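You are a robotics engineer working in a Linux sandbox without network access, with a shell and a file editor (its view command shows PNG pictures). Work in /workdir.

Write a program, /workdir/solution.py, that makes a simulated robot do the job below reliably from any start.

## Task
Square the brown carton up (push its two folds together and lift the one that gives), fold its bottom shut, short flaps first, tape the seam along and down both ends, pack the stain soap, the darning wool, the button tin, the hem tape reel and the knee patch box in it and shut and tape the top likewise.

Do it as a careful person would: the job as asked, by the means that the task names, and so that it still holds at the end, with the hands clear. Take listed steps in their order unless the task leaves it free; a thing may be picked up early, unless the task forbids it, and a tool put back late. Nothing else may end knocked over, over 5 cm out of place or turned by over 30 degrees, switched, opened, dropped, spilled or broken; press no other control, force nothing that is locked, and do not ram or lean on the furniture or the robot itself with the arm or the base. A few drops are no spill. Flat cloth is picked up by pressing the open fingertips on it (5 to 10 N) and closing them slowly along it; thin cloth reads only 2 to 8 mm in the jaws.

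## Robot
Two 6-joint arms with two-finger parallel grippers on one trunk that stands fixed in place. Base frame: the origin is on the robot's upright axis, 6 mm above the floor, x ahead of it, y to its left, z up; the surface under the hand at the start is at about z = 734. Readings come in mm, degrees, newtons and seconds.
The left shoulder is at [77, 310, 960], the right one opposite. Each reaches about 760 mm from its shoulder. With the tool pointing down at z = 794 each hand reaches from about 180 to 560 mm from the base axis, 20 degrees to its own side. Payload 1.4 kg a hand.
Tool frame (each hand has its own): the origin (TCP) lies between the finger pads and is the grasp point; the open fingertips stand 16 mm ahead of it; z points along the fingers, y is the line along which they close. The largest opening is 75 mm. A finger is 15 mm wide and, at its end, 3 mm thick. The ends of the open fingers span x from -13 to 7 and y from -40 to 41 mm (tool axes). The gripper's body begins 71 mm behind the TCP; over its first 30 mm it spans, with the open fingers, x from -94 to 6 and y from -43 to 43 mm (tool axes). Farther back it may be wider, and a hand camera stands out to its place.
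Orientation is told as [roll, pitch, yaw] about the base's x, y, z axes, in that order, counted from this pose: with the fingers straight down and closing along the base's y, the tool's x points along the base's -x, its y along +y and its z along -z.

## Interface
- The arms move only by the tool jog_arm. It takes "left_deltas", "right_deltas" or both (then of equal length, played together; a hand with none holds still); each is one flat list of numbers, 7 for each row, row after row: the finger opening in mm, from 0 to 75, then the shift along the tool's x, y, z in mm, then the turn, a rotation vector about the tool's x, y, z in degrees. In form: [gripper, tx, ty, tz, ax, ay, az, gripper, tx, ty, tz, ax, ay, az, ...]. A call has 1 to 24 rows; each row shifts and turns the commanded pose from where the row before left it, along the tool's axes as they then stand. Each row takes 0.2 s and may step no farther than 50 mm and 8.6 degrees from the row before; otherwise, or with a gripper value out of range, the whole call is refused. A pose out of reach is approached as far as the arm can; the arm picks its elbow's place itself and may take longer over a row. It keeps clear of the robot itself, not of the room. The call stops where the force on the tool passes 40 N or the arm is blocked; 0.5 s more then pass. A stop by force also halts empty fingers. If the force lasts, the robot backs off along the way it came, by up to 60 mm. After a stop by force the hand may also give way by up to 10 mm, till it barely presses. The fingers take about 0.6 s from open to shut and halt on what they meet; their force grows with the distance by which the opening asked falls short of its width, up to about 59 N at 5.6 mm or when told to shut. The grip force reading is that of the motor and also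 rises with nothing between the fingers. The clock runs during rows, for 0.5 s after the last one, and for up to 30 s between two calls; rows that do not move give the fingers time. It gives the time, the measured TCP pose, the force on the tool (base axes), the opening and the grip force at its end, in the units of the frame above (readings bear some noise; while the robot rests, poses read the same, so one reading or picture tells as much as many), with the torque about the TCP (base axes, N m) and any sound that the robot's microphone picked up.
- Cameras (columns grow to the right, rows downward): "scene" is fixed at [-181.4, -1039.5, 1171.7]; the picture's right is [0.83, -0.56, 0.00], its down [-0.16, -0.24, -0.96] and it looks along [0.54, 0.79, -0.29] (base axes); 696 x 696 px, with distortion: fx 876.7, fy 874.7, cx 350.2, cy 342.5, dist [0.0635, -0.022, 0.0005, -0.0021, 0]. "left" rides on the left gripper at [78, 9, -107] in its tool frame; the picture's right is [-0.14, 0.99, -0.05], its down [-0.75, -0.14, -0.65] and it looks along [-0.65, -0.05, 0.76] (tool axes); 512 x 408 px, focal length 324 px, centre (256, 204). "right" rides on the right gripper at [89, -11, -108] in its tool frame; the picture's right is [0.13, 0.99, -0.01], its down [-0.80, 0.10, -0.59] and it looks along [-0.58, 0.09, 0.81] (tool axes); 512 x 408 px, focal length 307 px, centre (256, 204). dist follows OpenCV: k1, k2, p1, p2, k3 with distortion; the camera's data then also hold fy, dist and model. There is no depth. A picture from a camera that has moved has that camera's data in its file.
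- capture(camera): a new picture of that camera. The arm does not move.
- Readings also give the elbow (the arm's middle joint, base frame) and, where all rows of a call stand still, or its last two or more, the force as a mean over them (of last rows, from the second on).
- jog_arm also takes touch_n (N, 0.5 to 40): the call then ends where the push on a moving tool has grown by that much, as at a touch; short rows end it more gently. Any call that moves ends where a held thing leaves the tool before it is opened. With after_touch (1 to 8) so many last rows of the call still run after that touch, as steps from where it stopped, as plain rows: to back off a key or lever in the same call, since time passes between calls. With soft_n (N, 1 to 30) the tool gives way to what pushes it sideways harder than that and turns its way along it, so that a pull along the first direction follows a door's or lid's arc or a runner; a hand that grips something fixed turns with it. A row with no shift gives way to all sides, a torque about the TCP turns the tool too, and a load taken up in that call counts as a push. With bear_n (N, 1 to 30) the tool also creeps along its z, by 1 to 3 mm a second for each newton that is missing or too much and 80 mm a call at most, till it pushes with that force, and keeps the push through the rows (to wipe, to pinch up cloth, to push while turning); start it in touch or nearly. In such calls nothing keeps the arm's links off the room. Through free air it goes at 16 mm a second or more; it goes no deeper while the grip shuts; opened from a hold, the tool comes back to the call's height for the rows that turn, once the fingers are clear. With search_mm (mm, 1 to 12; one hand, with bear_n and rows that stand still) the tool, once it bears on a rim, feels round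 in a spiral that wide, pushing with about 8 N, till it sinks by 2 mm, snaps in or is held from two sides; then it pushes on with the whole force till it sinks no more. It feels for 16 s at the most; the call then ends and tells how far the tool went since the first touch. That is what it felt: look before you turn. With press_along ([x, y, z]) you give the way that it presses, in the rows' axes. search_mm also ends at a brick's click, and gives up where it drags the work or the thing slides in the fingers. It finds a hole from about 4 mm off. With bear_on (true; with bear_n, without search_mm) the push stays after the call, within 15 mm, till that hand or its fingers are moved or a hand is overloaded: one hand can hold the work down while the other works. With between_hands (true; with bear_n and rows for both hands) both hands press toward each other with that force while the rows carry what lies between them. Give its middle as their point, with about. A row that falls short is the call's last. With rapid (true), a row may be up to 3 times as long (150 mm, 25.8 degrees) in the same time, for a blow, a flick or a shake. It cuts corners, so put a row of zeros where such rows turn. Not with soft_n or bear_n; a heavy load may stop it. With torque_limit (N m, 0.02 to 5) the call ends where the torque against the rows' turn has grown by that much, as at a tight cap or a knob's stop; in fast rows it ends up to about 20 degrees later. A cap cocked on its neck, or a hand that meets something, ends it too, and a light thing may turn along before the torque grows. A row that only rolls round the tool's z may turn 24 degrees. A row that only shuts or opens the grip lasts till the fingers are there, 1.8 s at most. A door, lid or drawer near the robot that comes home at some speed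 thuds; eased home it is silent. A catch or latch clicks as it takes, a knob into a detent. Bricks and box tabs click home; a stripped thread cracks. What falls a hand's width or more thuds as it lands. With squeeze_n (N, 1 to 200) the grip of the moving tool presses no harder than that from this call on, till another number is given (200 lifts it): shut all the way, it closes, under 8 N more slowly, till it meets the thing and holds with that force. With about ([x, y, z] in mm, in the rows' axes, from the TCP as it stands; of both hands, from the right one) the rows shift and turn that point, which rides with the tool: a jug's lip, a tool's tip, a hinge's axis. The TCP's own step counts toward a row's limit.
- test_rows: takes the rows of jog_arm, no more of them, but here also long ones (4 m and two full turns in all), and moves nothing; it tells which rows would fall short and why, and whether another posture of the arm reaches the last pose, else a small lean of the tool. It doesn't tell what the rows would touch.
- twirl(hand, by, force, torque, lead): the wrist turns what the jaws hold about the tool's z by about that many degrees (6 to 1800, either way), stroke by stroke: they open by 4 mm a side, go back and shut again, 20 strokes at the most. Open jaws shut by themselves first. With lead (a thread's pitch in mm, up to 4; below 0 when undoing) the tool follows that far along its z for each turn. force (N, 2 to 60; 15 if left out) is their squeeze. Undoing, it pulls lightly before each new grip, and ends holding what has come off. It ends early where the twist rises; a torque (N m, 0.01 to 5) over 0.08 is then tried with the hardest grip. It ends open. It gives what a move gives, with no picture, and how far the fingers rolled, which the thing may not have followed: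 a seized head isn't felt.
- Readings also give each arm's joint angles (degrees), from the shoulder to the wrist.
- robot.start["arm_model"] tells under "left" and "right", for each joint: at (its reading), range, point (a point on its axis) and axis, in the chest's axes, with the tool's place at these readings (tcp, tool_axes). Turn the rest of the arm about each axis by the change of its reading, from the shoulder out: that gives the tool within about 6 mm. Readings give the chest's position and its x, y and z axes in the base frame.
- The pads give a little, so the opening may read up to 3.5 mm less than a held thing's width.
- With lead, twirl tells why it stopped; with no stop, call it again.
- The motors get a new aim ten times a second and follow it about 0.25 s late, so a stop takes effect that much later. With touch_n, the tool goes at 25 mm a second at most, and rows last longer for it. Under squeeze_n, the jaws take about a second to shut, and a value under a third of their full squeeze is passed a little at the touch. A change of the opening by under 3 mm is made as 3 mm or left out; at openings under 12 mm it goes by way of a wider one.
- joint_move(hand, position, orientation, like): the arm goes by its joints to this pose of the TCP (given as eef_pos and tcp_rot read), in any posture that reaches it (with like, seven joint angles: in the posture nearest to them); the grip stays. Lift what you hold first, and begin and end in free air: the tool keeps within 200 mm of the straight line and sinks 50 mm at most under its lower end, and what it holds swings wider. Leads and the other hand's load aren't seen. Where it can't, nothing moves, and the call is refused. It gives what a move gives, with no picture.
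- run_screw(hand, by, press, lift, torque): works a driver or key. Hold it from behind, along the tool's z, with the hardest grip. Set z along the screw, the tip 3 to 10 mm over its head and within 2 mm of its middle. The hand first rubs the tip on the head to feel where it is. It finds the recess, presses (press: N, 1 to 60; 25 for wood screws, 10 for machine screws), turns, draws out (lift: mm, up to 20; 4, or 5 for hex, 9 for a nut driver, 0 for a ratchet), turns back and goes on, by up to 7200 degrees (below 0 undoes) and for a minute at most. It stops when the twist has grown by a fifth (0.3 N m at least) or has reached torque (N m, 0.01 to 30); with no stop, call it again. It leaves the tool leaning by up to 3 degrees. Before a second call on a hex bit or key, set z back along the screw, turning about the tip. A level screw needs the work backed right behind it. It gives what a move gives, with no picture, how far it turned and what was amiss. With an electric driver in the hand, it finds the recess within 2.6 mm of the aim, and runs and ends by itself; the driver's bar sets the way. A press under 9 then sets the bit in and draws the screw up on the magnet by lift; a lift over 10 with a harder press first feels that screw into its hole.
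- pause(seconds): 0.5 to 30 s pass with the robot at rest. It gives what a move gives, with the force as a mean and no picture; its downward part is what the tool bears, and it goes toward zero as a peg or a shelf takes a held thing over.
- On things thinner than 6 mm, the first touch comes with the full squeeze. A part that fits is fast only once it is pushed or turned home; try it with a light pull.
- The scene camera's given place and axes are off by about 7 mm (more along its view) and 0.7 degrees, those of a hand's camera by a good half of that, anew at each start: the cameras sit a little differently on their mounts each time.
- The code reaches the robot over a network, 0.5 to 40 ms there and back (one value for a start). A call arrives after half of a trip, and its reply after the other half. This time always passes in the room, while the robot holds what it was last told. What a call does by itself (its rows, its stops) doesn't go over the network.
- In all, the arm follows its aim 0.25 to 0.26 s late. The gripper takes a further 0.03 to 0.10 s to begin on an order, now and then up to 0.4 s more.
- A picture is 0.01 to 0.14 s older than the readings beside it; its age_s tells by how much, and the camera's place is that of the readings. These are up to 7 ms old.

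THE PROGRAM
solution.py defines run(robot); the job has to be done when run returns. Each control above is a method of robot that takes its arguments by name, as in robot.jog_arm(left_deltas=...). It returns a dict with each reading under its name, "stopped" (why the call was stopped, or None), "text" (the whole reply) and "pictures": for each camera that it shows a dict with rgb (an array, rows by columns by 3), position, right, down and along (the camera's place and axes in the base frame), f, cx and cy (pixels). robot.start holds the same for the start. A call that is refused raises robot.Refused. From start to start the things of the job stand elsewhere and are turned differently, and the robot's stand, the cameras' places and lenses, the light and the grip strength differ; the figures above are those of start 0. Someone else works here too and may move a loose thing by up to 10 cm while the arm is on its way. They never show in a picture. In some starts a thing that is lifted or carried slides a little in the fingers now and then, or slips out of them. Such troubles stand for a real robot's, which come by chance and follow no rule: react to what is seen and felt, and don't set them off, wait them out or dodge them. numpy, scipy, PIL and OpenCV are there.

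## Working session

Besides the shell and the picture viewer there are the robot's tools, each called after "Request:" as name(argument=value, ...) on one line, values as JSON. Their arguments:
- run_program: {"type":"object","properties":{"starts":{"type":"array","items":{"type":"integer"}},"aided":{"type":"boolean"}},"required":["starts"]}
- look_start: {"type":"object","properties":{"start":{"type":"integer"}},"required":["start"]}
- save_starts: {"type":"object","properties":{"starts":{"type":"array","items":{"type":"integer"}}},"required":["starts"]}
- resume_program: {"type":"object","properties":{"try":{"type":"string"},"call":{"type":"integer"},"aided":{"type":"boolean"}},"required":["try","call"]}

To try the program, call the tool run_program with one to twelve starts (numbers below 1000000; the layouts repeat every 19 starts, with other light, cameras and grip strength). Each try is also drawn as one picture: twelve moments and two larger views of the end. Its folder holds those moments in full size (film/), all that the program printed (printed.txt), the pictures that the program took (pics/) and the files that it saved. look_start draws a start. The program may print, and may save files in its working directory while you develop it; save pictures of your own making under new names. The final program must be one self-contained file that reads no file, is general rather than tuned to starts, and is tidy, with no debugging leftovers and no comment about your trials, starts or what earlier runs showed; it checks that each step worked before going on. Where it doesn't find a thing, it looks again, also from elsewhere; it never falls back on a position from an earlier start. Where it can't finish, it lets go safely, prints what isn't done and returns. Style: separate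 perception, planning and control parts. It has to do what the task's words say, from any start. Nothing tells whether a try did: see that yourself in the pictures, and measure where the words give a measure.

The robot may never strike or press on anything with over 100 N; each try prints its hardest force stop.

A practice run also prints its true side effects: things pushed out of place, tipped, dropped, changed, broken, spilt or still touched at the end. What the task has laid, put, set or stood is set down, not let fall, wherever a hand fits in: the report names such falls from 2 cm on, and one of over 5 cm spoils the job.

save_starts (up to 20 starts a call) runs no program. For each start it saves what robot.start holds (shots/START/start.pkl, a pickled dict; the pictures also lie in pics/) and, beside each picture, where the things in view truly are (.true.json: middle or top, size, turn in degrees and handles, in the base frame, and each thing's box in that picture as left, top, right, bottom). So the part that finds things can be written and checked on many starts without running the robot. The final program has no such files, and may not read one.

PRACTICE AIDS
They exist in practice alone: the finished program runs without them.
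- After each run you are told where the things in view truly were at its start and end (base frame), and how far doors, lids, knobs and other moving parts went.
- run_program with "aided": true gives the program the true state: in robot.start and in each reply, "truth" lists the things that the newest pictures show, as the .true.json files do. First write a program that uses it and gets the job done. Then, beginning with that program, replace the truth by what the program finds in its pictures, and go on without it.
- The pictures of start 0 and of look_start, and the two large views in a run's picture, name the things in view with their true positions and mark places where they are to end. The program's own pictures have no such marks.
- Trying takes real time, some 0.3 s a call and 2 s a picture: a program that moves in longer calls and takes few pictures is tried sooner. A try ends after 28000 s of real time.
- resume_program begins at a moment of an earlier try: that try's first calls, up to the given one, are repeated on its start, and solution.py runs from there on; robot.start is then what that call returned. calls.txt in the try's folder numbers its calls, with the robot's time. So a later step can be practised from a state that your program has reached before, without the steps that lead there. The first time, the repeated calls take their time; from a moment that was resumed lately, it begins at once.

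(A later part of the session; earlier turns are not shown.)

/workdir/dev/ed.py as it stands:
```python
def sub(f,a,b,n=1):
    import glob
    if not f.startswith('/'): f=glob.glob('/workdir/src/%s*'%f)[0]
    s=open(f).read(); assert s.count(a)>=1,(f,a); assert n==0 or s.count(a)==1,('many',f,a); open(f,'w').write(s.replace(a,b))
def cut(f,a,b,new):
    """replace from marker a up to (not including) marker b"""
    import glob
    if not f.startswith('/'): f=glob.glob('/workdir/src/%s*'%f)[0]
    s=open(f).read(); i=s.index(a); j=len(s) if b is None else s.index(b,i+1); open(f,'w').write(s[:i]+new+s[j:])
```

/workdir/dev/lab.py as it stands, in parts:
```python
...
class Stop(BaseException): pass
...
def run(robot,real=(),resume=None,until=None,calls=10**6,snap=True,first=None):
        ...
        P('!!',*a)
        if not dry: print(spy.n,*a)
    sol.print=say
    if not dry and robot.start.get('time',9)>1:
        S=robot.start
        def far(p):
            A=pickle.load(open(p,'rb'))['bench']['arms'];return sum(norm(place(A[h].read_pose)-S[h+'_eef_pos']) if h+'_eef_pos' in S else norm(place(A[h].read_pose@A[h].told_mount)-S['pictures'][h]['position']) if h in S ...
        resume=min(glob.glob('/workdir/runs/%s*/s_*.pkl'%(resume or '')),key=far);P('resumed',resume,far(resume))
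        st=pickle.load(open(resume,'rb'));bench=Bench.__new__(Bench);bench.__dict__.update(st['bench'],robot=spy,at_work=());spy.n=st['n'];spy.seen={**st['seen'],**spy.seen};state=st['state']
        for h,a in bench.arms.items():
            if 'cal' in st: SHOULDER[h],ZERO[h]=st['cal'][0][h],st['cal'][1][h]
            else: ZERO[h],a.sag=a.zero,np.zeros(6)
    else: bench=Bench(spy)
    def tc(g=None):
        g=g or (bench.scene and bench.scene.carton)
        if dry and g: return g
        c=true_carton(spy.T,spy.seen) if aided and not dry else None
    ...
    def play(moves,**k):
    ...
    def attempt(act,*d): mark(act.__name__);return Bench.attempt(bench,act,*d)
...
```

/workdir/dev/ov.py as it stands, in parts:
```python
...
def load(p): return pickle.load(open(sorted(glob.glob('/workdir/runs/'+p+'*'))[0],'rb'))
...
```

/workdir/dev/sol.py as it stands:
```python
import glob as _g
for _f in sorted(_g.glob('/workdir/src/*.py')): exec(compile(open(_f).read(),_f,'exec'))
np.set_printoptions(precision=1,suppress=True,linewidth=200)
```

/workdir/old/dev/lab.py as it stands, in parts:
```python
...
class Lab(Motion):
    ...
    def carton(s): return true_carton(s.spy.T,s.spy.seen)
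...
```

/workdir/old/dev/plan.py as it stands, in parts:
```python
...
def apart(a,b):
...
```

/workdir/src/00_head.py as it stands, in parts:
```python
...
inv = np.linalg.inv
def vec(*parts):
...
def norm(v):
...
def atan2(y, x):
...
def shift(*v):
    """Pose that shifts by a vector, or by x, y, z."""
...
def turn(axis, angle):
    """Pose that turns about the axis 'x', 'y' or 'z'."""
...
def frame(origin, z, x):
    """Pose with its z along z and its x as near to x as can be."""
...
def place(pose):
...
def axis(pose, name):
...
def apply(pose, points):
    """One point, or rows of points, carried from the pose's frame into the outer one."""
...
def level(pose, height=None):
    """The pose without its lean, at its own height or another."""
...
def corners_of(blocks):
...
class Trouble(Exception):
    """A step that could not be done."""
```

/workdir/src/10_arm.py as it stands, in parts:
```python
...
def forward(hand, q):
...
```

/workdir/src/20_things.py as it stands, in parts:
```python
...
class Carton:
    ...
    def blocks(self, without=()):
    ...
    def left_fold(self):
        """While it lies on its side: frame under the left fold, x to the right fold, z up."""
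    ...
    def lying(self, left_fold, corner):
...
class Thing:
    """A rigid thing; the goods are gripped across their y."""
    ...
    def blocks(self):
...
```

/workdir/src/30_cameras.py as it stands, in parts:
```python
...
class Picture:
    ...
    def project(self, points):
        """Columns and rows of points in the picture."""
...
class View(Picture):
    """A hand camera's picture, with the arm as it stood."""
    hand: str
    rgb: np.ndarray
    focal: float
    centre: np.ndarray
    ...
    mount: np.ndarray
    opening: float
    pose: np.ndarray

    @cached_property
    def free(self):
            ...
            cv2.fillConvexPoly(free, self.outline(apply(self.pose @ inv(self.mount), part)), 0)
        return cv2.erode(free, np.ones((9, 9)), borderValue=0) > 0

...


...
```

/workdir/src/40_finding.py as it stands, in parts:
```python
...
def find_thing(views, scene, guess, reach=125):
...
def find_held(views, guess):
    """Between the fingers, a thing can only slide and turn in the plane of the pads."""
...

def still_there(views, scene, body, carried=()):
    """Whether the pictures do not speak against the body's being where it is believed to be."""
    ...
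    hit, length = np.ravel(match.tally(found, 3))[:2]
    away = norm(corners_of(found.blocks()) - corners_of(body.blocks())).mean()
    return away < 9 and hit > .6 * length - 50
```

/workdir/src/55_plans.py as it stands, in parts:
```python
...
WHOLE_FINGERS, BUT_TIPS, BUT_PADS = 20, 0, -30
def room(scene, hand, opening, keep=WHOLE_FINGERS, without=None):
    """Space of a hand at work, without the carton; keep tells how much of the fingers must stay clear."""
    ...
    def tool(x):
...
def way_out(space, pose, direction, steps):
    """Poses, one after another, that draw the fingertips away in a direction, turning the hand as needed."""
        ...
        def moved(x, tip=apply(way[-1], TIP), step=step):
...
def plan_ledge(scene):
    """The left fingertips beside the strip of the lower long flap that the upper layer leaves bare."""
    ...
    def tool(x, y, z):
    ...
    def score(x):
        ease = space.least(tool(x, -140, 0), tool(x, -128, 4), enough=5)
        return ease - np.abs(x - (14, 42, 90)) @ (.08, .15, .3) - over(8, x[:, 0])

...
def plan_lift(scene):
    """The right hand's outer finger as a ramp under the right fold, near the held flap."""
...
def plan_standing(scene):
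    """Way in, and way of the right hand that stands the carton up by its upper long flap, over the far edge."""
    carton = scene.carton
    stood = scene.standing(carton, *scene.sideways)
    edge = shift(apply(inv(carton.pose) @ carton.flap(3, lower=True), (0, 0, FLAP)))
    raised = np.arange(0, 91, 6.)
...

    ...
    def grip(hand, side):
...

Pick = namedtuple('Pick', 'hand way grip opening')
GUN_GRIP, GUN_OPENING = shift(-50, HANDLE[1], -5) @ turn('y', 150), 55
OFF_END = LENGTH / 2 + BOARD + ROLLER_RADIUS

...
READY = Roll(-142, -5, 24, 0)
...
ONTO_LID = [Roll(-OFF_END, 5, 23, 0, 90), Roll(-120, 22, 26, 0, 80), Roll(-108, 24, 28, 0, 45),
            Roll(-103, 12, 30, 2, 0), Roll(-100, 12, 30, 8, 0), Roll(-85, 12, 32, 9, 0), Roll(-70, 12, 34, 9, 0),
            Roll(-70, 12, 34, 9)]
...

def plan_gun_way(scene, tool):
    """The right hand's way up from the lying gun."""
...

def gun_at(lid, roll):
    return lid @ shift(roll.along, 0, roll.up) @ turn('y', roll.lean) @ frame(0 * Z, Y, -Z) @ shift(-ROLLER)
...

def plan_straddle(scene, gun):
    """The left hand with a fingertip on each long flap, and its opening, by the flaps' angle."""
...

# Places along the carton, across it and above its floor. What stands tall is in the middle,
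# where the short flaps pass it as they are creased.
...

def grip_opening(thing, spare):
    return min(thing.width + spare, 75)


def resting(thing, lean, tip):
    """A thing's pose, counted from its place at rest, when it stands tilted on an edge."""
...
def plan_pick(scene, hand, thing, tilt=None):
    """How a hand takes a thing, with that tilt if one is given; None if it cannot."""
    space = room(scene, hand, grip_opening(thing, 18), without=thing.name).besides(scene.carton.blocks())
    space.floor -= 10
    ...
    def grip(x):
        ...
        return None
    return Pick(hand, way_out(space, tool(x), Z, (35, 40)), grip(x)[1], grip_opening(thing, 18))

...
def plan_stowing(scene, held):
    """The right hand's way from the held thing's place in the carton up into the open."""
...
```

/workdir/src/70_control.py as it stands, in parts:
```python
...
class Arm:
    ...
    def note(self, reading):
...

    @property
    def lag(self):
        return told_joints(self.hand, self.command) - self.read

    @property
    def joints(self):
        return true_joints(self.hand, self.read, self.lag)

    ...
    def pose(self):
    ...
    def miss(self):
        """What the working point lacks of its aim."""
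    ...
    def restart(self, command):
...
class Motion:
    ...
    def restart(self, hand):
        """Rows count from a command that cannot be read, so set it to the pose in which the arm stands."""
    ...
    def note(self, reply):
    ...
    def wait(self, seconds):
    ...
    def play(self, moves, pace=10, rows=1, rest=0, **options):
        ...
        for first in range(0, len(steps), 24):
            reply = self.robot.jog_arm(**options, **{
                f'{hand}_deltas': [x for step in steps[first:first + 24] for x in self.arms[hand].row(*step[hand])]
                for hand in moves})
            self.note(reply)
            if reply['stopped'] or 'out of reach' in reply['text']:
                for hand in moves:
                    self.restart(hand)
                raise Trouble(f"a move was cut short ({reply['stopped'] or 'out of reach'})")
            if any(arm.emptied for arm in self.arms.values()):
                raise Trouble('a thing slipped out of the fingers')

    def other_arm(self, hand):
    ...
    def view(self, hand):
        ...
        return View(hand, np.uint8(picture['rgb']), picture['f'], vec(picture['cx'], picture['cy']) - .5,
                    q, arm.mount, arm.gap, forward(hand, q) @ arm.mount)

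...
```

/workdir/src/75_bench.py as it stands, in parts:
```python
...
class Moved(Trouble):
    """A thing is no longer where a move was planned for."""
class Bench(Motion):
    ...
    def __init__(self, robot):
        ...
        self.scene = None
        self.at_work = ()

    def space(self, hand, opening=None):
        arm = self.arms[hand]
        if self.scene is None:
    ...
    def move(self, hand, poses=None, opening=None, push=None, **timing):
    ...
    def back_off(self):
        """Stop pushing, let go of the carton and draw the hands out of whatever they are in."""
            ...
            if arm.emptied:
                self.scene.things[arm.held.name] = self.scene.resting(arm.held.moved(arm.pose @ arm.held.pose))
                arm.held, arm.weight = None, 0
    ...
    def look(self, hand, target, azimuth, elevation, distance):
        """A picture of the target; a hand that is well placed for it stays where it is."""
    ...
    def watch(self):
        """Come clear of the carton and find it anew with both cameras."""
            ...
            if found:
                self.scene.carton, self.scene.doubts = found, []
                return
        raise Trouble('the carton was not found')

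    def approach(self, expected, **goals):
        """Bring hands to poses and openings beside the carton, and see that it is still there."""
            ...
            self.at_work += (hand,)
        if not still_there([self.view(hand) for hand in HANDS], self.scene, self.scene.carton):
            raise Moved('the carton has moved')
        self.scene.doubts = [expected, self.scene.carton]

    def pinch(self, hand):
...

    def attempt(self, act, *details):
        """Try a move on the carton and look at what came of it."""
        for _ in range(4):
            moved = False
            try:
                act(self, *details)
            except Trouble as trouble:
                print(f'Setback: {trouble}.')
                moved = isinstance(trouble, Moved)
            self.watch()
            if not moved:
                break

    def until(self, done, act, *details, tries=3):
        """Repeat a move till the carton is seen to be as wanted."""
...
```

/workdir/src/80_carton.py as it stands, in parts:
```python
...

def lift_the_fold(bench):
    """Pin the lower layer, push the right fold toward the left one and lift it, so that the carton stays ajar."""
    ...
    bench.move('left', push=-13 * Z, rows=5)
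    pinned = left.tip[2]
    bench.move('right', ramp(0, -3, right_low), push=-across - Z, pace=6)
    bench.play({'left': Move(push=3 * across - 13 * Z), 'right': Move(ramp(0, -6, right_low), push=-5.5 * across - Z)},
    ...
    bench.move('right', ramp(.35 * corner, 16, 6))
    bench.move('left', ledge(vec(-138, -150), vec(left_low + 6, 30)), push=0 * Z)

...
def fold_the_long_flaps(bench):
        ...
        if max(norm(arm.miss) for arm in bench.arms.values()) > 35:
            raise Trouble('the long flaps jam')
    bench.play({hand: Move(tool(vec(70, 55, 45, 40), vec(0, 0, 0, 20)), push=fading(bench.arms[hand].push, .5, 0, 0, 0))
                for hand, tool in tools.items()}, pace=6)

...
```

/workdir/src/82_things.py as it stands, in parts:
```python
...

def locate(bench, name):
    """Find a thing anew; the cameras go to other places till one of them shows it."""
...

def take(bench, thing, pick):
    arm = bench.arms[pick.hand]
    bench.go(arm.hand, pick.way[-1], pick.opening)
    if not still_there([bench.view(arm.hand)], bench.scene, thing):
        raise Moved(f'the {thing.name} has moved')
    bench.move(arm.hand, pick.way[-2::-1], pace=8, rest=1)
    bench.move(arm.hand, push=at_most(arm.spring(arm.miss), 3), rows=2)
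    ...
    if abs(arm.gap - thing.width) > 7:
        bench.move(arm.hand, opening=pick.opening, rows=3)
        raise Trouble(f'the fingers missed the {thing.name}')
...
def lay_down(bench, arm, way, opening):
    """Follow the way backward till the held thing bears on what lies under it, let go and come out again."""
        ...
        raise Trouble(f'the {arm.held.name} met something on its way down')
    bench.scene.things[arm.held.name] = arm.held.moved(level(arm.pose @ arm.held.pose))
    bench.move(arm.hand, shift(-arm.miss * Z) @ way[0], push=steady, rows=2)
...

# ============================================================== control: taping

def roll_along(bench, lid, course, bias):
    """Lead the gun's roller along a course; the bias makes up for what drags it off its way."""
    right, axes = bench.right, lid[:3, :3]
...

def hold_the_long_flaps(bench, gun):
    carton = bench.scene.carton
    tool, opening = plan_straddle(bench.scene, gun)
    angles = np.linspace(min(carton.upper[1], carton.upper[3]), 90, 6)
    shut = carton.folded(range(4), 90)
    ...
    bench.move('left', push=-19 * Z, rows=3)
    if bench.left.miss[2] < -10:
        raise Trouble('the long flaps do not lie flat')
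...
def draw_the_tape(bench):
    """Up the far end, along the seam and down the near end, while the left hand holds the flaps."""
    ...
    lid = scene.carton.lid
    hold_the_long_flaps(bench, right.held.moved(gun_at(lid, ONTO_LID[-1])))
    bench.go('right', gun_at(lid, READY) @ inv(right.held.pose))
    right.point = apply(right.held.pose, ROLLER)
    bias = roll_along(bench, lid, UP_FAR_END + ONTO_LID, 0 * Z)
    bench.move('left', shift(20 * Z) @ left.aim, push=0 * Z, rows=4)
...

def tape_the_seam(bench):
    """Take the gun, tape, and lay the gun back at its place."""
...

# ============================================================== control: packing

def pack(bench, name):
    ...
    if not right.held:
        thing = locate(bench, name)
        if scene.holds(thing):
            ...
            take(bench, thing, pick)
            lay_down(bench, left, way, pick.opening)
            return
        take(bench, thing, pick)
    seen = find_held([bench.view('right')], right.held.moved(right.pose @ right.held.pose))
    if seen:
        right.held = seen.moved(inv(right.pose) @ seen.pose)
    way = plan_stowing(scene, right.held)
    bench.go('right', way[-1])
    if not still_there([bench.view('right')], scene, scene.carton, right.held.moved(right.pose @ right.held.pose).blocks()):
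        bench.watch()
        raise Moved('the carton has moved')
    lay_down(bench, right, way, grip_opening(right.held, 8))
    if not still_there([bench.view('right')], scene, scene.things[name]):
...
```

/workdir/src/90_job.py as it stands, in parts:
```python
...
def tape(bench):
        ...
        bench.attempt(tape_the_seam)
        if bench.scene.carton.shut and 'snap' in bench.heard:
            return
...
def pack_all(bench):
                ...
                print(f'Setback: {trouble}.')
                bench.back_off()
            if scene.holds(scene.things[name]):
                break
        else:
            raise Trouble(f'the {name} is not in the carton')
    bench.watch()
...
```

```bash
cd /workdir && dev/py - <<'E'
import pickle,glob
from lab import *
n=0
for p in glob.glob('/workdir/runs/06[0-6]*/d_*.pkl'):
    d=pickle.load(open(p,'rb'))
    V=d if isinstance(d,list) else d[0][0]
    if not hasattr(V[0],'pose'):
        for v in V: v.pose=forward(v.hand,v.joints)@v.mount
        pickle.dump(d,open(p,'wb'));n+=1
print(n)
E
dev/py dev/ov.py 0.8 4 060_start21/d_0304 060_start21/d_0389 066_start19/d_0245 2>&1 | tail -3; df -h /workdir | tail -1
```

```text
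127
/dev/vda        252G  3.2G   78G   4% /
```

View /workdir/view/a.png

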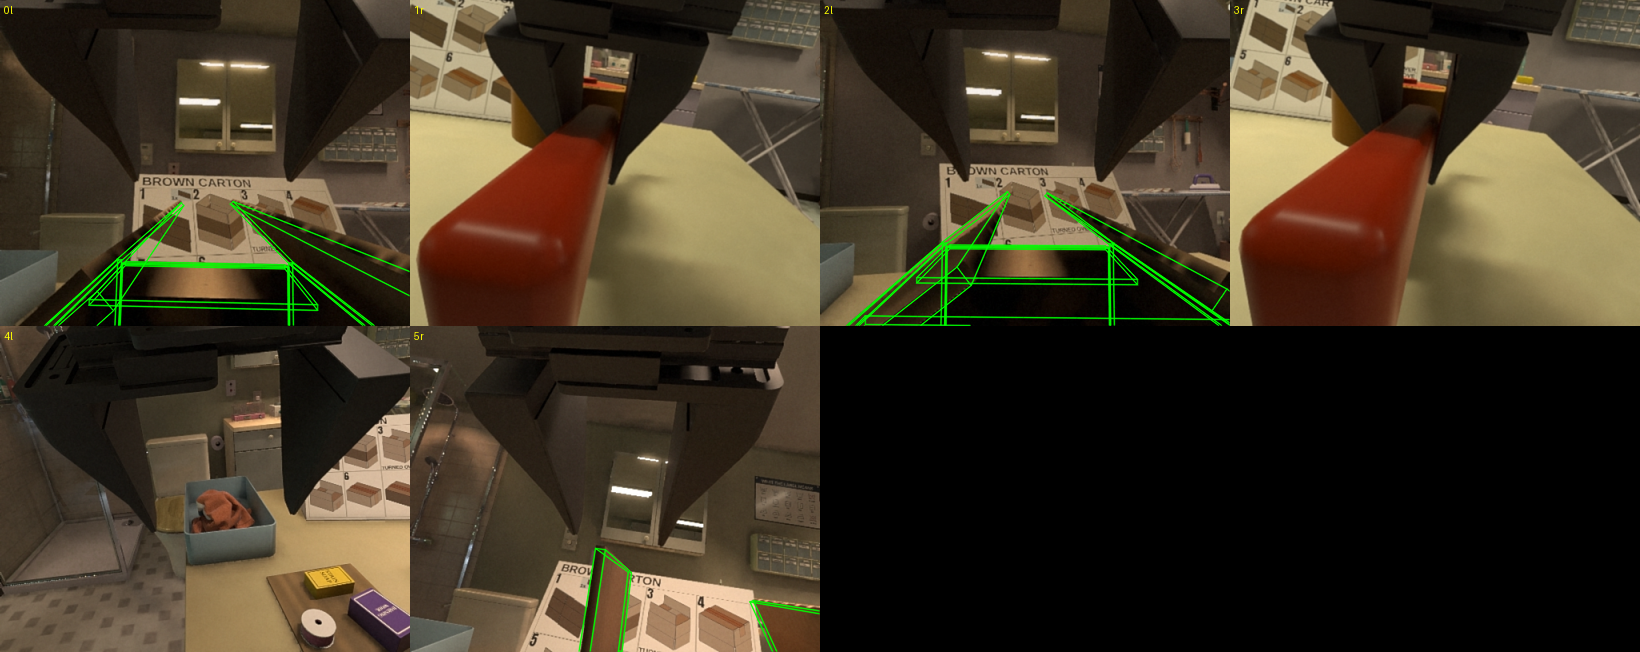

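```bash
cd /workdir && for r in 061_start20 061_start23 062_start20; do echo $r; grep "lift_the" runs/$r/log.txt | head -13 | sed 's/lift_the//; s/C\[.*u\[[-0-9 ]*\]/C/' | cut -c1-100; done
```

```text
061_start20
061_start23
062_start20
```

```bash
cd /workdir && grep -c "lift_the:" runs/06*/log.txt; for r in 060_start19 060_start20 060_start21; do echo $r; grep "lift_the:" runs/$r/log.txt | head -12 | sed 's/lift_the//; s/C\[.*u\[[-0-9 ]*\]/C/' | cut -c1-100; done; grep -A1 find_scene runs/060_start{19,20,21}/log.txt | cut -c1-110
```

```text
runs/060_start19/log.txt:23
runs/060_start20/log.txt:141
runs/060_start21/log.txt:43
runs/060_start22/log.txt:0
runs/061_start20/log.txt:0
runs/061_start21/log.txt:0
runs/061_start22/log.txt:0
runs/061_start23/log.txt:0
runs/061_start24/log.txt:0
runs/061_start25/log.txt:0
runs/062_start20/log.txt:0
runs/064_start19/log.txt:0
runs/065_start19/log.txt:0
runs/066_start19/log.txt:0
060_start19
70 :14 L[359 -178 732] m[4 -8 6] F[1 -1 -2] g0 R[484 -419 735] m[-1 0 -2] F[0 0 -3] g70
71 :17 L[362 -181 735] m[2 -5 4] F[1 -2 -1] g0
72 :20 L[366 -181 737] m[2 -3 4] F[2 -2 -2] g0
73 :20 L[369 -181 738] m[3 -2 6] F[2 -2 -2] g0
74 :20 L[373 -178 738] m[3 -3 7] F[1 -1 -1] g0
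75 :20 L[377 -178 740] m[3 -2 7] F[1 -1 -1] g0
76 :20 C L[379 -178 738] m[5 -2 8] F[1 -1 -1] g0
77 :20 C L[383 -177 740] m[5 -1 8] F[1 -1 -1] g0
78 :21 L[382 -179 734] m[5 1 1] F[1 -1 -5] g0
79 :22 L[380 -181 733] m[8 3 2] F[2 -1 -14] g0
80 :24 R[482 -411 735] m[-4 10 -3] F[0 3 -4] g70
81 :25 L[380 -181 734] m[8 4 2] F[2 -3 -13] g0 R[481 -398 735] m[-5 0 -3] F[-2 6 -3] g70
060_start20
68 :14 L[320 -118 733] m[3 -7 1] F[3 -6 -8] g0 R[236 -374 738] m[3 1 -3] F[0 1 -4] g70
69 :17 L[324 -125 738] m[1 -1 3] F[-1 1 2] g0
70 :20 L[326 -126 738] m[2 -2 5] F[-1 2 3] g0
71 :20 L[330 -129 740] m[2 -1 4] F[-2 3 4] g0
72 :20 L[334 -131 743] m[1 -1 2] F[-1 1 1] g0
73 :20 L[339 -134 747] m[0 1 -4] F[0 1 1] g0
74 :20 L[343 -137 744] m[-1 2 -4] F[0 1 1] g0
75 :20 L[348 -140 745] m[-1 3 -7] F[0 0 -1] g0
76 :21 L[348 -140 744] m[-1 3 -6] F[0 0 -4] g0
77 :22 L[349 -139 744] m[-2 2 -6] F[1 -3 -17] g0
78 :24 C R[244 -358 738] m[3 2 3] F[0 2 -2] g70
79 :25 L[348 -139 743] m[-2 2 -6] F[0 -6 -17] g0 R[245 -357 738] m[3 4 3] F[2 8 -5] g71
060_start21
70 :14 L[343 -158 728] m[2 -6 0] F[3 -6 -7] g0 R[321 -425 729] m[2 1 -2] F[0 0 -2] g70
71 :17 L[347 -163 733] m[0 -1 3] F[-1 1 1] g0
72 :20 L[350 -165 735] m[1 0 3] F[-2 4 4] g0
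73 :20 L[353 -167 737] m[2 1 2] F[-2 4 3] g0
74 :20 L[356 -171 742] m[2 4 -4] F[-2 5 4] g0
75 :20 L[361 -171 741] m[2 3 -5] F[-2 4 4] g0
76 :20 L[365 -173 740] m[1 4 -7] F[-2 4 3] g0
77 :20 L[371 -175 740] m[0 5 -9] F[-2 3 2] g0
78 :21 L[370 -175 739] m[1 5 -6] F[-1 2 -2] g0
79 :22 L[370 -175 738] m[0 5 -6] F[0 0 -13] g0
80 :24 R[326 -407 730] m[2 1 1] F[0 2 -2] g70
81 :25 L[366 -176 737] m[4 6 -5] F[1 -4 -14] g0 R[326 -405 730] m[2 2 1] F[2 7 -4] g70
runs/060_start19/log.txt:63 == find_scene 733.8 C[515 -199 740] y-71 t89 sq2 u[0 0 0 0] ['[452 118 736] y6', '
runs/060_start19/log.txt-      true 737.0 C[519 -210 744] y-72 t90 sq2 u[0 0 0 0] ['[485 -549 766] y-8', '[461
--
runs/060_start20/log.txt:62 == find_scene 732.7 C[419 -244 739] y-118 t89 sq2 u[0 0 0 0] ['[465 77 733] y-4', 
runs/060_start20/log.txt-      true 737.0 C[415 -240 744] y-117 t90 sq2 u[0 0 0 0] ['[401 -589 766] y-2', '[45
--
runs/060_start21/log.txt:64 == find_scene 726.4 C[467 -256 733] y-104 t89 sq2 u[0 0 0 0] ['[464 73 728] y15', 
runs/060_start21/log.txt-      true 731.0 C[474 -255 737] y-104 t90 sq2 u[0 0 0 0] ['[421 -584 760] y-2', '[47
```

```bash
cd /workdir && cp -r src old/src_ctx9 && dev/py - <<'E'
from ed import *
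cut('80','def lift_the_fold(bench):',"    pinned = left.tip[2]\n",'''def pin_the_lower_layer(bench, ledge):
    """From the table, bring the left fingertips up to the upper layer's edge and down on the strip under it."""
    left, table = bench.left, bench.left.tip[2]
    low = table - bench.scene.carton.left_fold[2, 3]
    for height in (low + 7, low + 5, low + 3):
        bench.move('left', ledge(vec(-135, -129), height), push=0 * Z, rows=2, rest=1)
        bench.move('left', ledge(-116, height + .7 * np.clip(left.miss[2], -5, 5)), rows=4)
        bench.move('left', ledge(-116, low + 3), push=-4 * Z, rows=4)
        if left.tip[2] < table + 7:
            bench.move('left', push=-13 * Z, rows=5)
            return
        bench.move('left', ledge(vec(-120, -135), low + 15), push=0 * Z, rows=2)
    raise Trouble('the lower layer was not caught')


def lift_the_fold(bench):
    """Pin the lower layer, push the right fold toward the left one and lift it, so that the carton stays ajar."""
    scene, left, right = bench.scene, bench.left, bench.right
    ledge, ramp, fold = plan_ledge(scene), plan_lift(scene), scene.carton.left_fold
    across = axis(fold, 'x')
    bench.approach(scene.carton.lying(fold, 15), right=(ramp(0, 16, 30), WIDE_FORK), left=(ledge(-136, 25), 0))
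    left.point, right.point = LEDGE_CORNER, OUTER_TIP
    bench.play({'left': Move(ledge(-136, 0), push=-2 * Z), 'right': Move(ramp(0, 16, -2), push=-2 * Z)}, pace=6, rest=1)
    right_low = right.tip[2] - fold[2, 3] - 1.5
    pin_the_lower_layer(bench, ledge)
''')
sub('80',"    bench.move('left', ledge(vec(-138, -150), vec(left_low + 6, 30)), push=0 * Z)","    bench.move('left', ledge(vec(-132, -138), vec(9, 30)), push=0 * Z)")
sub('55',"tool(x, -140, 0), tool(x, -128, 4)","tool(x, -136, 0), tool(x, -128, 4)")
sub('80',"""            raise Trouble('the long flaps jam')
""","""            raise Trouble('the long flaps jam')
    bench.wait(6)
""")
# other arm hides things
sub('30',"""    opening: float
    pose: np.ndarray
""","""    opening: float
    pose: np.ndarray
    other_arm: tuple = ((), ())
""")
sub('30',"""        return cv2.erode(free""","""        for centre, radius in zip(*self.other_arm):
            depth = apply(inv(self.pose), centre)[2]
            if depth > 50:
                cv2.circle(free, np.int32(self.project(centre)), int(self.focal * radius / depth), 0, -1)
        return cv2.erode(free""")
sub('70',"q, arm.mount, arm.gap, forward(hand, q) @ arm.mount)","q, arm.mount, arm.gap, forward(hand, q) @ arm.mount, self.other_arm(hand))")
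sub('40',"""    away = norm(corners_of(found.blocks()) - corners_of(body.blocks())).mean()
    return away < 9 and""","""    return apart(found, body) < 9 and""")
sub('40',"def still_there(",'''def apart(one, other):
    return norm(corners_of(one.blocks()) - corners_of(other.blocks())).mean()


def still_there(''')
cut('75','    def attempt(self','    def until(','''    def attempt(self, act, *details):
        """Try a move on the carton and look at what came of it."""
        for _ in range(4):
            try:
                act(self, *details)
            except Moved:
                continue
            except Trouble as trouble:
                print(f'Setback: {trouble}.')
            self.watch()
            return

''')
sub('75',"""        if not still_there([self.view(hand) for hand in HANDS], self.scene, self.scene.carton):
            raise Moved('the carton has moved')
        self.scene.doubts = [expected, self.scene.carton]
""","""        self.glance(HANDS)
        self.scene.doubts = [expected, self.scene.carton]
""")
sub('75',"    def approach(self",'''    def glance(self, hands):
        """See that the carton is still there; a glance that a full look has just proved wrong is not heeded again."""
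        carton, wary, self.wary = self.scene.carton, self.wary, True
        carried = [block for arm in self.arms.values() if arm.held for block in arm.load.blocks()]
        if wary and not still_there([self.view(hand) for hand in hands], self.scene, carton, carried):
            self.watch()
            self.wary = apart(carton, self.scene.carton) > 9
            raise Moved('the carton may have moved')

    def approach(self''')
sub('75',"""        self.at_work = ()

    def space""","""        self.at_work = ()
        self.wary = True

    def space""")
sub('70',"""    @property
    def tip(self):""",'''    @property
    def load(self):
        """The held thing in the base frame."""
        return self.held.moved(self.pose @ self.held.pose)

    @property
    def tip(self):''')
sub('75',"self.scene.resting(arm.held.moved(arm.pose @ arm.held.pose))","self.scene.resting(arm.load)")
sub('82',"arm.held.moved(level(arm.pose @ arm.held.pose))","arm.held.moved(level(arm.load.pose))")
sub('82',"find_held([bench.view('right')], right.held.moved(right.pose @ right.held.pose))","find_held([bench.view('right')], right.load)")
cut('82',"    if not still_there([bench.view('right')], scene, scene.carton,","    lay_down(bench, right, way, grip_o","    bench.glance(['right'])\n")
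E
grep -n "class Trouble" -A3 src/*.py; sed -n 1,30p src/00_head.py
```

```text
src/00_head.py:172:class Trouble(Exception):
src/00_head.py-173-    """A step that could not be done."""
"""Square, close, tape, pack and seal a carton with a two-armed robot.

Units are mm, degrees and newtons. Poses are 4 x 4 matrices in the base frame;
most functions also take stacks of them.
"""
from collections import namedtuple
from contextlib import suppress
from dataclasses import dataclass, replace
from functools import cache, cached_property, partial
from itertools import compress, product

import cv2
import numpy as np
from scipy.spatial.transform import Rotation

# ============================================================== geometry

X, Y, Z = np.eye(3)
inv = np.linalg.inv


def vec(*parts):
    return np.stack(np.broadcast_arrays(*parts), -1).astype(float)


def norm(v):
    return np.linalg.norm(v, axis=-1)


def unit(v):
```

```bash
cd /workdir && grep -B1 -h "hold_the:" runs/05[3-9]*/log.txt runs/060_start21/log.txt | cut -c1-130 | head -50
```

```text
281 == still_there True
282 hold_the:88 C[445 -179 874] y176 t0 sq87 u[90 44 90 49] L[443 -181 973] m[2 2 3] F[1 0 -1] g75
283 hold_the:89 C[445 -177 874] y176 t0 sq87 u[90 90 90 90] L[445 -183 933] m[0 4 -7] F[0 1 -15] g19
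284 hold_the:90 L[444 -184 934] m[1 5 -8] F[0 1 -20] g19
--
704 == still_there True
705 hold_the:88 L[454 -179 910] m[-1 -1 -8] F[0 0 1] g75
706 hold_the:89 C[453 -180 800] y-178 t0 sq92 u[90 90 90 90] L[456 -182 861] m[-3 2 -8] F[0 0 -16] g22
707 hold_the:90 L[456 -182 862] m[-2 2 -10] F[0 0 -21] g19
--
      true False
329 hold_the:79 C[455 -183 857] y173 t0 sq87 u[94 47 91 48] L[453 -181 954] m[-3 1 -2] F[0 0 -1] g75
330 hold_the:80 C[455 -183 857] y173 t0 sq87 u[94 90 91 90] L[452 -185 917] m[-2 5 -11] F[1 -1 -16] g21
331 hold_the:81 L[450 -187 918] m[0 7 -12] F[1 -1 -22] g21
--
      true False
359 hold_the:79 C[440 -166 857] y169 t0 sq87 u[94 51 91 51] L[436 -166 954] m[-1 0 -7] F[0 0 0] g66
360 hold_the:80 C[440 -166 857] y169 t0 sq87 u[94 90 91 90] L[439 -172 917] m[-4 5 -12] F[1 -1 -16] g20
361 hold_the:81 L[438 -172 917] m[-3 6 -12] F[1 -1 -21] g20
```

```bash
cd /workdir && dev/py - <<'E'
from ed import *
cut('75','    def glance(self','    def approach(self','''    def locate(self, name):
        """Find a thing anew; a camera goes from place to place till it shows it."""
        thing, views = self.scene.things[name], []
        hand = 'left' if thing.pose[1, 3] > -100 else 'right'
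        bearing = atan2(*(SHOULDER[hand] - place(thing.pose))[1::-1])
        for turned, elevation, distance in ((0, 65, 300), (40, 55, 380), (-40, 55, 380)):
            views.append(self.look(hand, place(thing.pose), bearing + turned, elevation, distance))
            found = find_thing(views, self.scene, thing)
            if found:
                self.scene.things[name] = found
                return found
        raise Trouble(f'the {name} was not found')

    def glance(self, body, *hands):
        """See that a body is still there; a glance that a full look has just proved wrong is not heeded again."""
        wary, self.wary = self.wary, True
        carried = [block for arm in self.arms.values() if arm.held for block in arm.load.blocks()]
        if wary and not still_there([self.view(hand) for hand in hands], self.scene, body, carried):
            self.wary = apart(body, self.watch() if body.name == CARTON else self.locate(body.name)) > 9
            raise Moved(f'the {body.name} may have moved')

    def check_grip(self, arm):
        """See whether what a hand holds has slid in its fingers."""
        seen = find_held([self.view(arm.hand)], arm.load)
        if seen:
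            arm.held = seen.moved(inv(arm.pose) @ seen.pose)

''')
sub('75',"        self.glance(HANDS)\n","        self.glance(self.scene.carton, *HANDS)\n")
sub('75',"""                self.scene.carton, self.scene.doubts = found, []
                return
""","""                self.scene.carton, self.scene.doubts = found, []
                return found
""")
cut('75','    def attempt(self','    def until(','''    def pursue(self, act, *details):
        """Begin a move anew as long as what it is aimed at turns out to have moved."""
        for _ in range(4):
            with suppress(Moved):
                return act(self, *details)
        raise Trouble('things keep moving')

    def attempt(self, act, *details):
        """Try a move on the carton and look at what came of it."""
        try:
            self.pursue(act, *details)
        except Trouble as trouble:
            print(f'Setback: {trouble}.')
        self.watch()

''')
cut('82','def locate(bench, name):','def take(bench','')
sub('82',"""    if not still_there([bench.view(arm.hand)], bench.scene, thing):
        raise Moved(f'the {thing.name} has moved')
""","""    bench.glance(thing, arm.hand)
""")
sub('82',"""

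# ============================================================== control: taping
""",'''

def put_back(bench, arm):
    """Lay what a hand holds where it was taken from."""
    for _ in range(3):
        if arm.held:
            try:
                bench.check_grip(arm)
                thing = bench.scene.things[arm.held.name]
                way = plan_way_up(bench.scene, arm.hand, thing, thing.pose @ inv(arm.held.pose))
                lay_down(bench, arm, way, wide_opening(thing))
            except Trouble as trouble:
                print(f'Setback: {trouble}.')
                bench.back_off()


# ============================================================== control: taping
''')
sub('82',"""def hold_the_long_flaps(bench, gun):
    carton = bench.scene.carton
    tool, opening = plan_straddle(bench.scene, gun)
""","""def hold_the_long_flaps(bench):
    carton = bench.scene.carton
    tool, opening = plan_straddle(bench.scene)
""")
sub('82',"bench.left.miss[2] < -10","bench.left.miss[2] < -18")
sub('82',"""    hold_the_long_flaps(bench, right.held.moved(gun_at(lid, ONTO_LID[-1])))
    bench.go('right', gun_at(lid, READY) @ inv(right.held.pose))
""","""    bench.go('right', gun_at(lid, READY) @ inv(right.held.pose))
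    bench.check_grip(right)
""")
cut('82','def tape_the_seam(bench):','# ============================================================== control: packing','''def take_the_gun(bench):
    gun = bench.scene.things[GUN]
    way = plan_way_up(bench.scene, 'right', gun, gun.pose @ GUN_GRIP)
    take(bench, gun, Pick('right', way, GUN_GRIP))


def tape_the_seam(bench):
    """Hold the flaps down, take the gun, tape, and lay the gun back at its place."""
    hold_the_long_flaps(bench)
    try:
        bench.locate(GUN)
        bench.pursue(take_the_gun)
        draw_the_tape(bench)
    finally:
        bench.back_off()
        put_back(bench, bench.right)


''')
sub('82',"thing = locate(bench, name)","thing = bench.locate(name)")
sub('82',"        locate(bench, name)","        bench.locate(name)")
cut('82',"    seen = find_held([bench.view('right')]","    way = plan_stowing(","    bench.check_grip(right)\n")
sub('82',"bench.glance(['right'])","bench.glance(scene.carton, 'right')")
sub('82',"bench.go(arm.hand, pick.way[-1], pick.opening)","bench.go(arm.hand, pick.way[-1], wide_opening(thing))")
sub('82',"opening=pick.opening, rows=3)","opening=wide_opening(thing), rows=3)")
sub('82',"lay_down(bench, left, way, pick.opening)","lay_down(bench, left, way, wide_opening(thing))")
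sub('82',"grip_opening(right.held, 8)","right.held.width + 8")
sub('55',"""Pick = namedtuple('Pick', 'hand way grip opening')
GUN_GRIP, GUN_OPENING = shift(-50, HANDLE[1], -5) @ turn('y', 150), 55
""","""GUN_GRIP = shift(-50, HANDLE[1], -5) @ turn('y', 150)
""")
cut('55',"def plan_gun_way(scene, tool):","def gun_at(","")
sub('55',"def plan_straddle(scene, gun):","def plan_straddle(scene):")
sub('55',"""    carton = scene.carton
    angles = np.linspace(min(carton.upper[1], carton.upper[3]), 90, 3)
""","""    carton, gun = scene.carton, Thing(GUN, gun_at(scene.carton.lid, ONTO_LID[-1]))
    angles = np.linspace(min(carton.upper[1], carton.upper[3]), 90, 3)
""")
sub('55',"""def grip_opening(thing, spare):
    return min(thing.width + spare, 75)
""",'''def wide_opening(thing):
    return min(max(thing.width + 18, 55), 75)


def plan_way_up(scene, hand, thing, tool):
    """A hand's way up from a lying thing."""
    return way_out(room(scene, hand, wide_opening(thing), BUT_PADS, thing.name), tool, Z, (35, 45))
''')
import re
s=open('/workdir/src/55_plans.py').read()
s=s.replace("grip(x)[1], grip_opening(thing, 18))","grip(x)[1])").replace("grip_opening(thing, 18)","wide_opening(thing)")
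s=s.replace("# Places along the carton, across","Pick = namedtuple('Pick', 'hand way grip')\n\n# Places along the carton, across")
open('/workdir/src/55_plans.py','w').write(s)
sub('90',"""        if bench.scene.carton.shut and 'snap'""","""        if bench.right.held:
            raise Trouble('the gun could not be laid down')
        if bench.scene.carton.shut and 'snap'""")
sub('90',"""            bench.back_off()
            break
    else:""","""            bench.back_off()
            for arm in bench.arms.values():
                put_back(bench, arm)
            break
    else:""")
sub('70',"""            reply = self.robot.jog_arm(**options, **{
                f'{hand}_deltas': [x for step in steps[first:first + 24] for x in self.arms[hand].row(*step[hand])]
                for hand in moves})
            self.note(reply)
            if reply['stopped'] or 'out of reach' in reply['text']:
                for hand in moves:
                    self.restart(hand)
                raise Trouble(f"a move was cut short ({reply['stopped'] or 'out of reach'})")
            if any(arm.emptied for arm in self.arms.values()):
                raise Trouble('a thing slipped out of the fingers')
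""","""            self.send({hand: [x for step in steps[first:first + 24] for x in self.arms[hand].row(*step[hand])]
                       for hand in moves}, options)

    def send(self, rows, options):
        try:
            reply = self.robot.jog_arm(**options, **{f'{hand}_deltas': rows[hand] for hand in rows})
            self.note(reply)
            hindrance = reply['stopped'] or 'out of reach' * ('out of reach' in reply['text'])
        except self.robot.Refused as refusal:
            hindrance = refusal
        if hindrance:
            for hand in rows:
                self.restart(hand)
            raise Trouble(f'a move was cut short ({hindrance})')
        if any(arm.emptied for arm in self.arms.values()):
            raise Trouble('a thing slipped out of the fingers')
""")
E
sed -i 's/robot=spy,at_work=())/robot=spy,at_work=(),wary=True)/' dev/lab.py; time dev/dryall
```

```text
0 END 806 sim 1615  34s ['OK']
1 END 767 sim 1538  31s ['OK']
2 END 768 sim 1529  31s ['OK']
3 END 780 sim 1592  32s ['OK']
4 END 831 sim 1654  32s ['OK']
5 END 787 sim 1567  31s ['OK']
6 END 808 sim 1605  30s ['OK']
7 END 807 sim 1602  31s ['OK']
8 END 811 sim 1618  34s ['OK']
9 END 801 sim 1621  32s ['OK']
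10 END 825 sim 1644  35s ['OK']
11 END 791 sim 1600  33s ['OK']
12 END 803 sim 1597  33s ['OK']
13 END 824 sim 1634  32s ['OK']
14 END 766 sim 1559  30s ['OK']
15 END 800 sim 1581  32s ['OK']
16 END 799 sim 1591  31s ['OK']
17 END 778 sim 1564  31s ['OK']
18 END 762 sim 1544  30s ['OK']
real	5m19.861s
user	9m36.444s
sys	0m1.239s
```

```bash
cd /workdir && dev/use "real='all',calls=1200"
```

```text
(no output)
```

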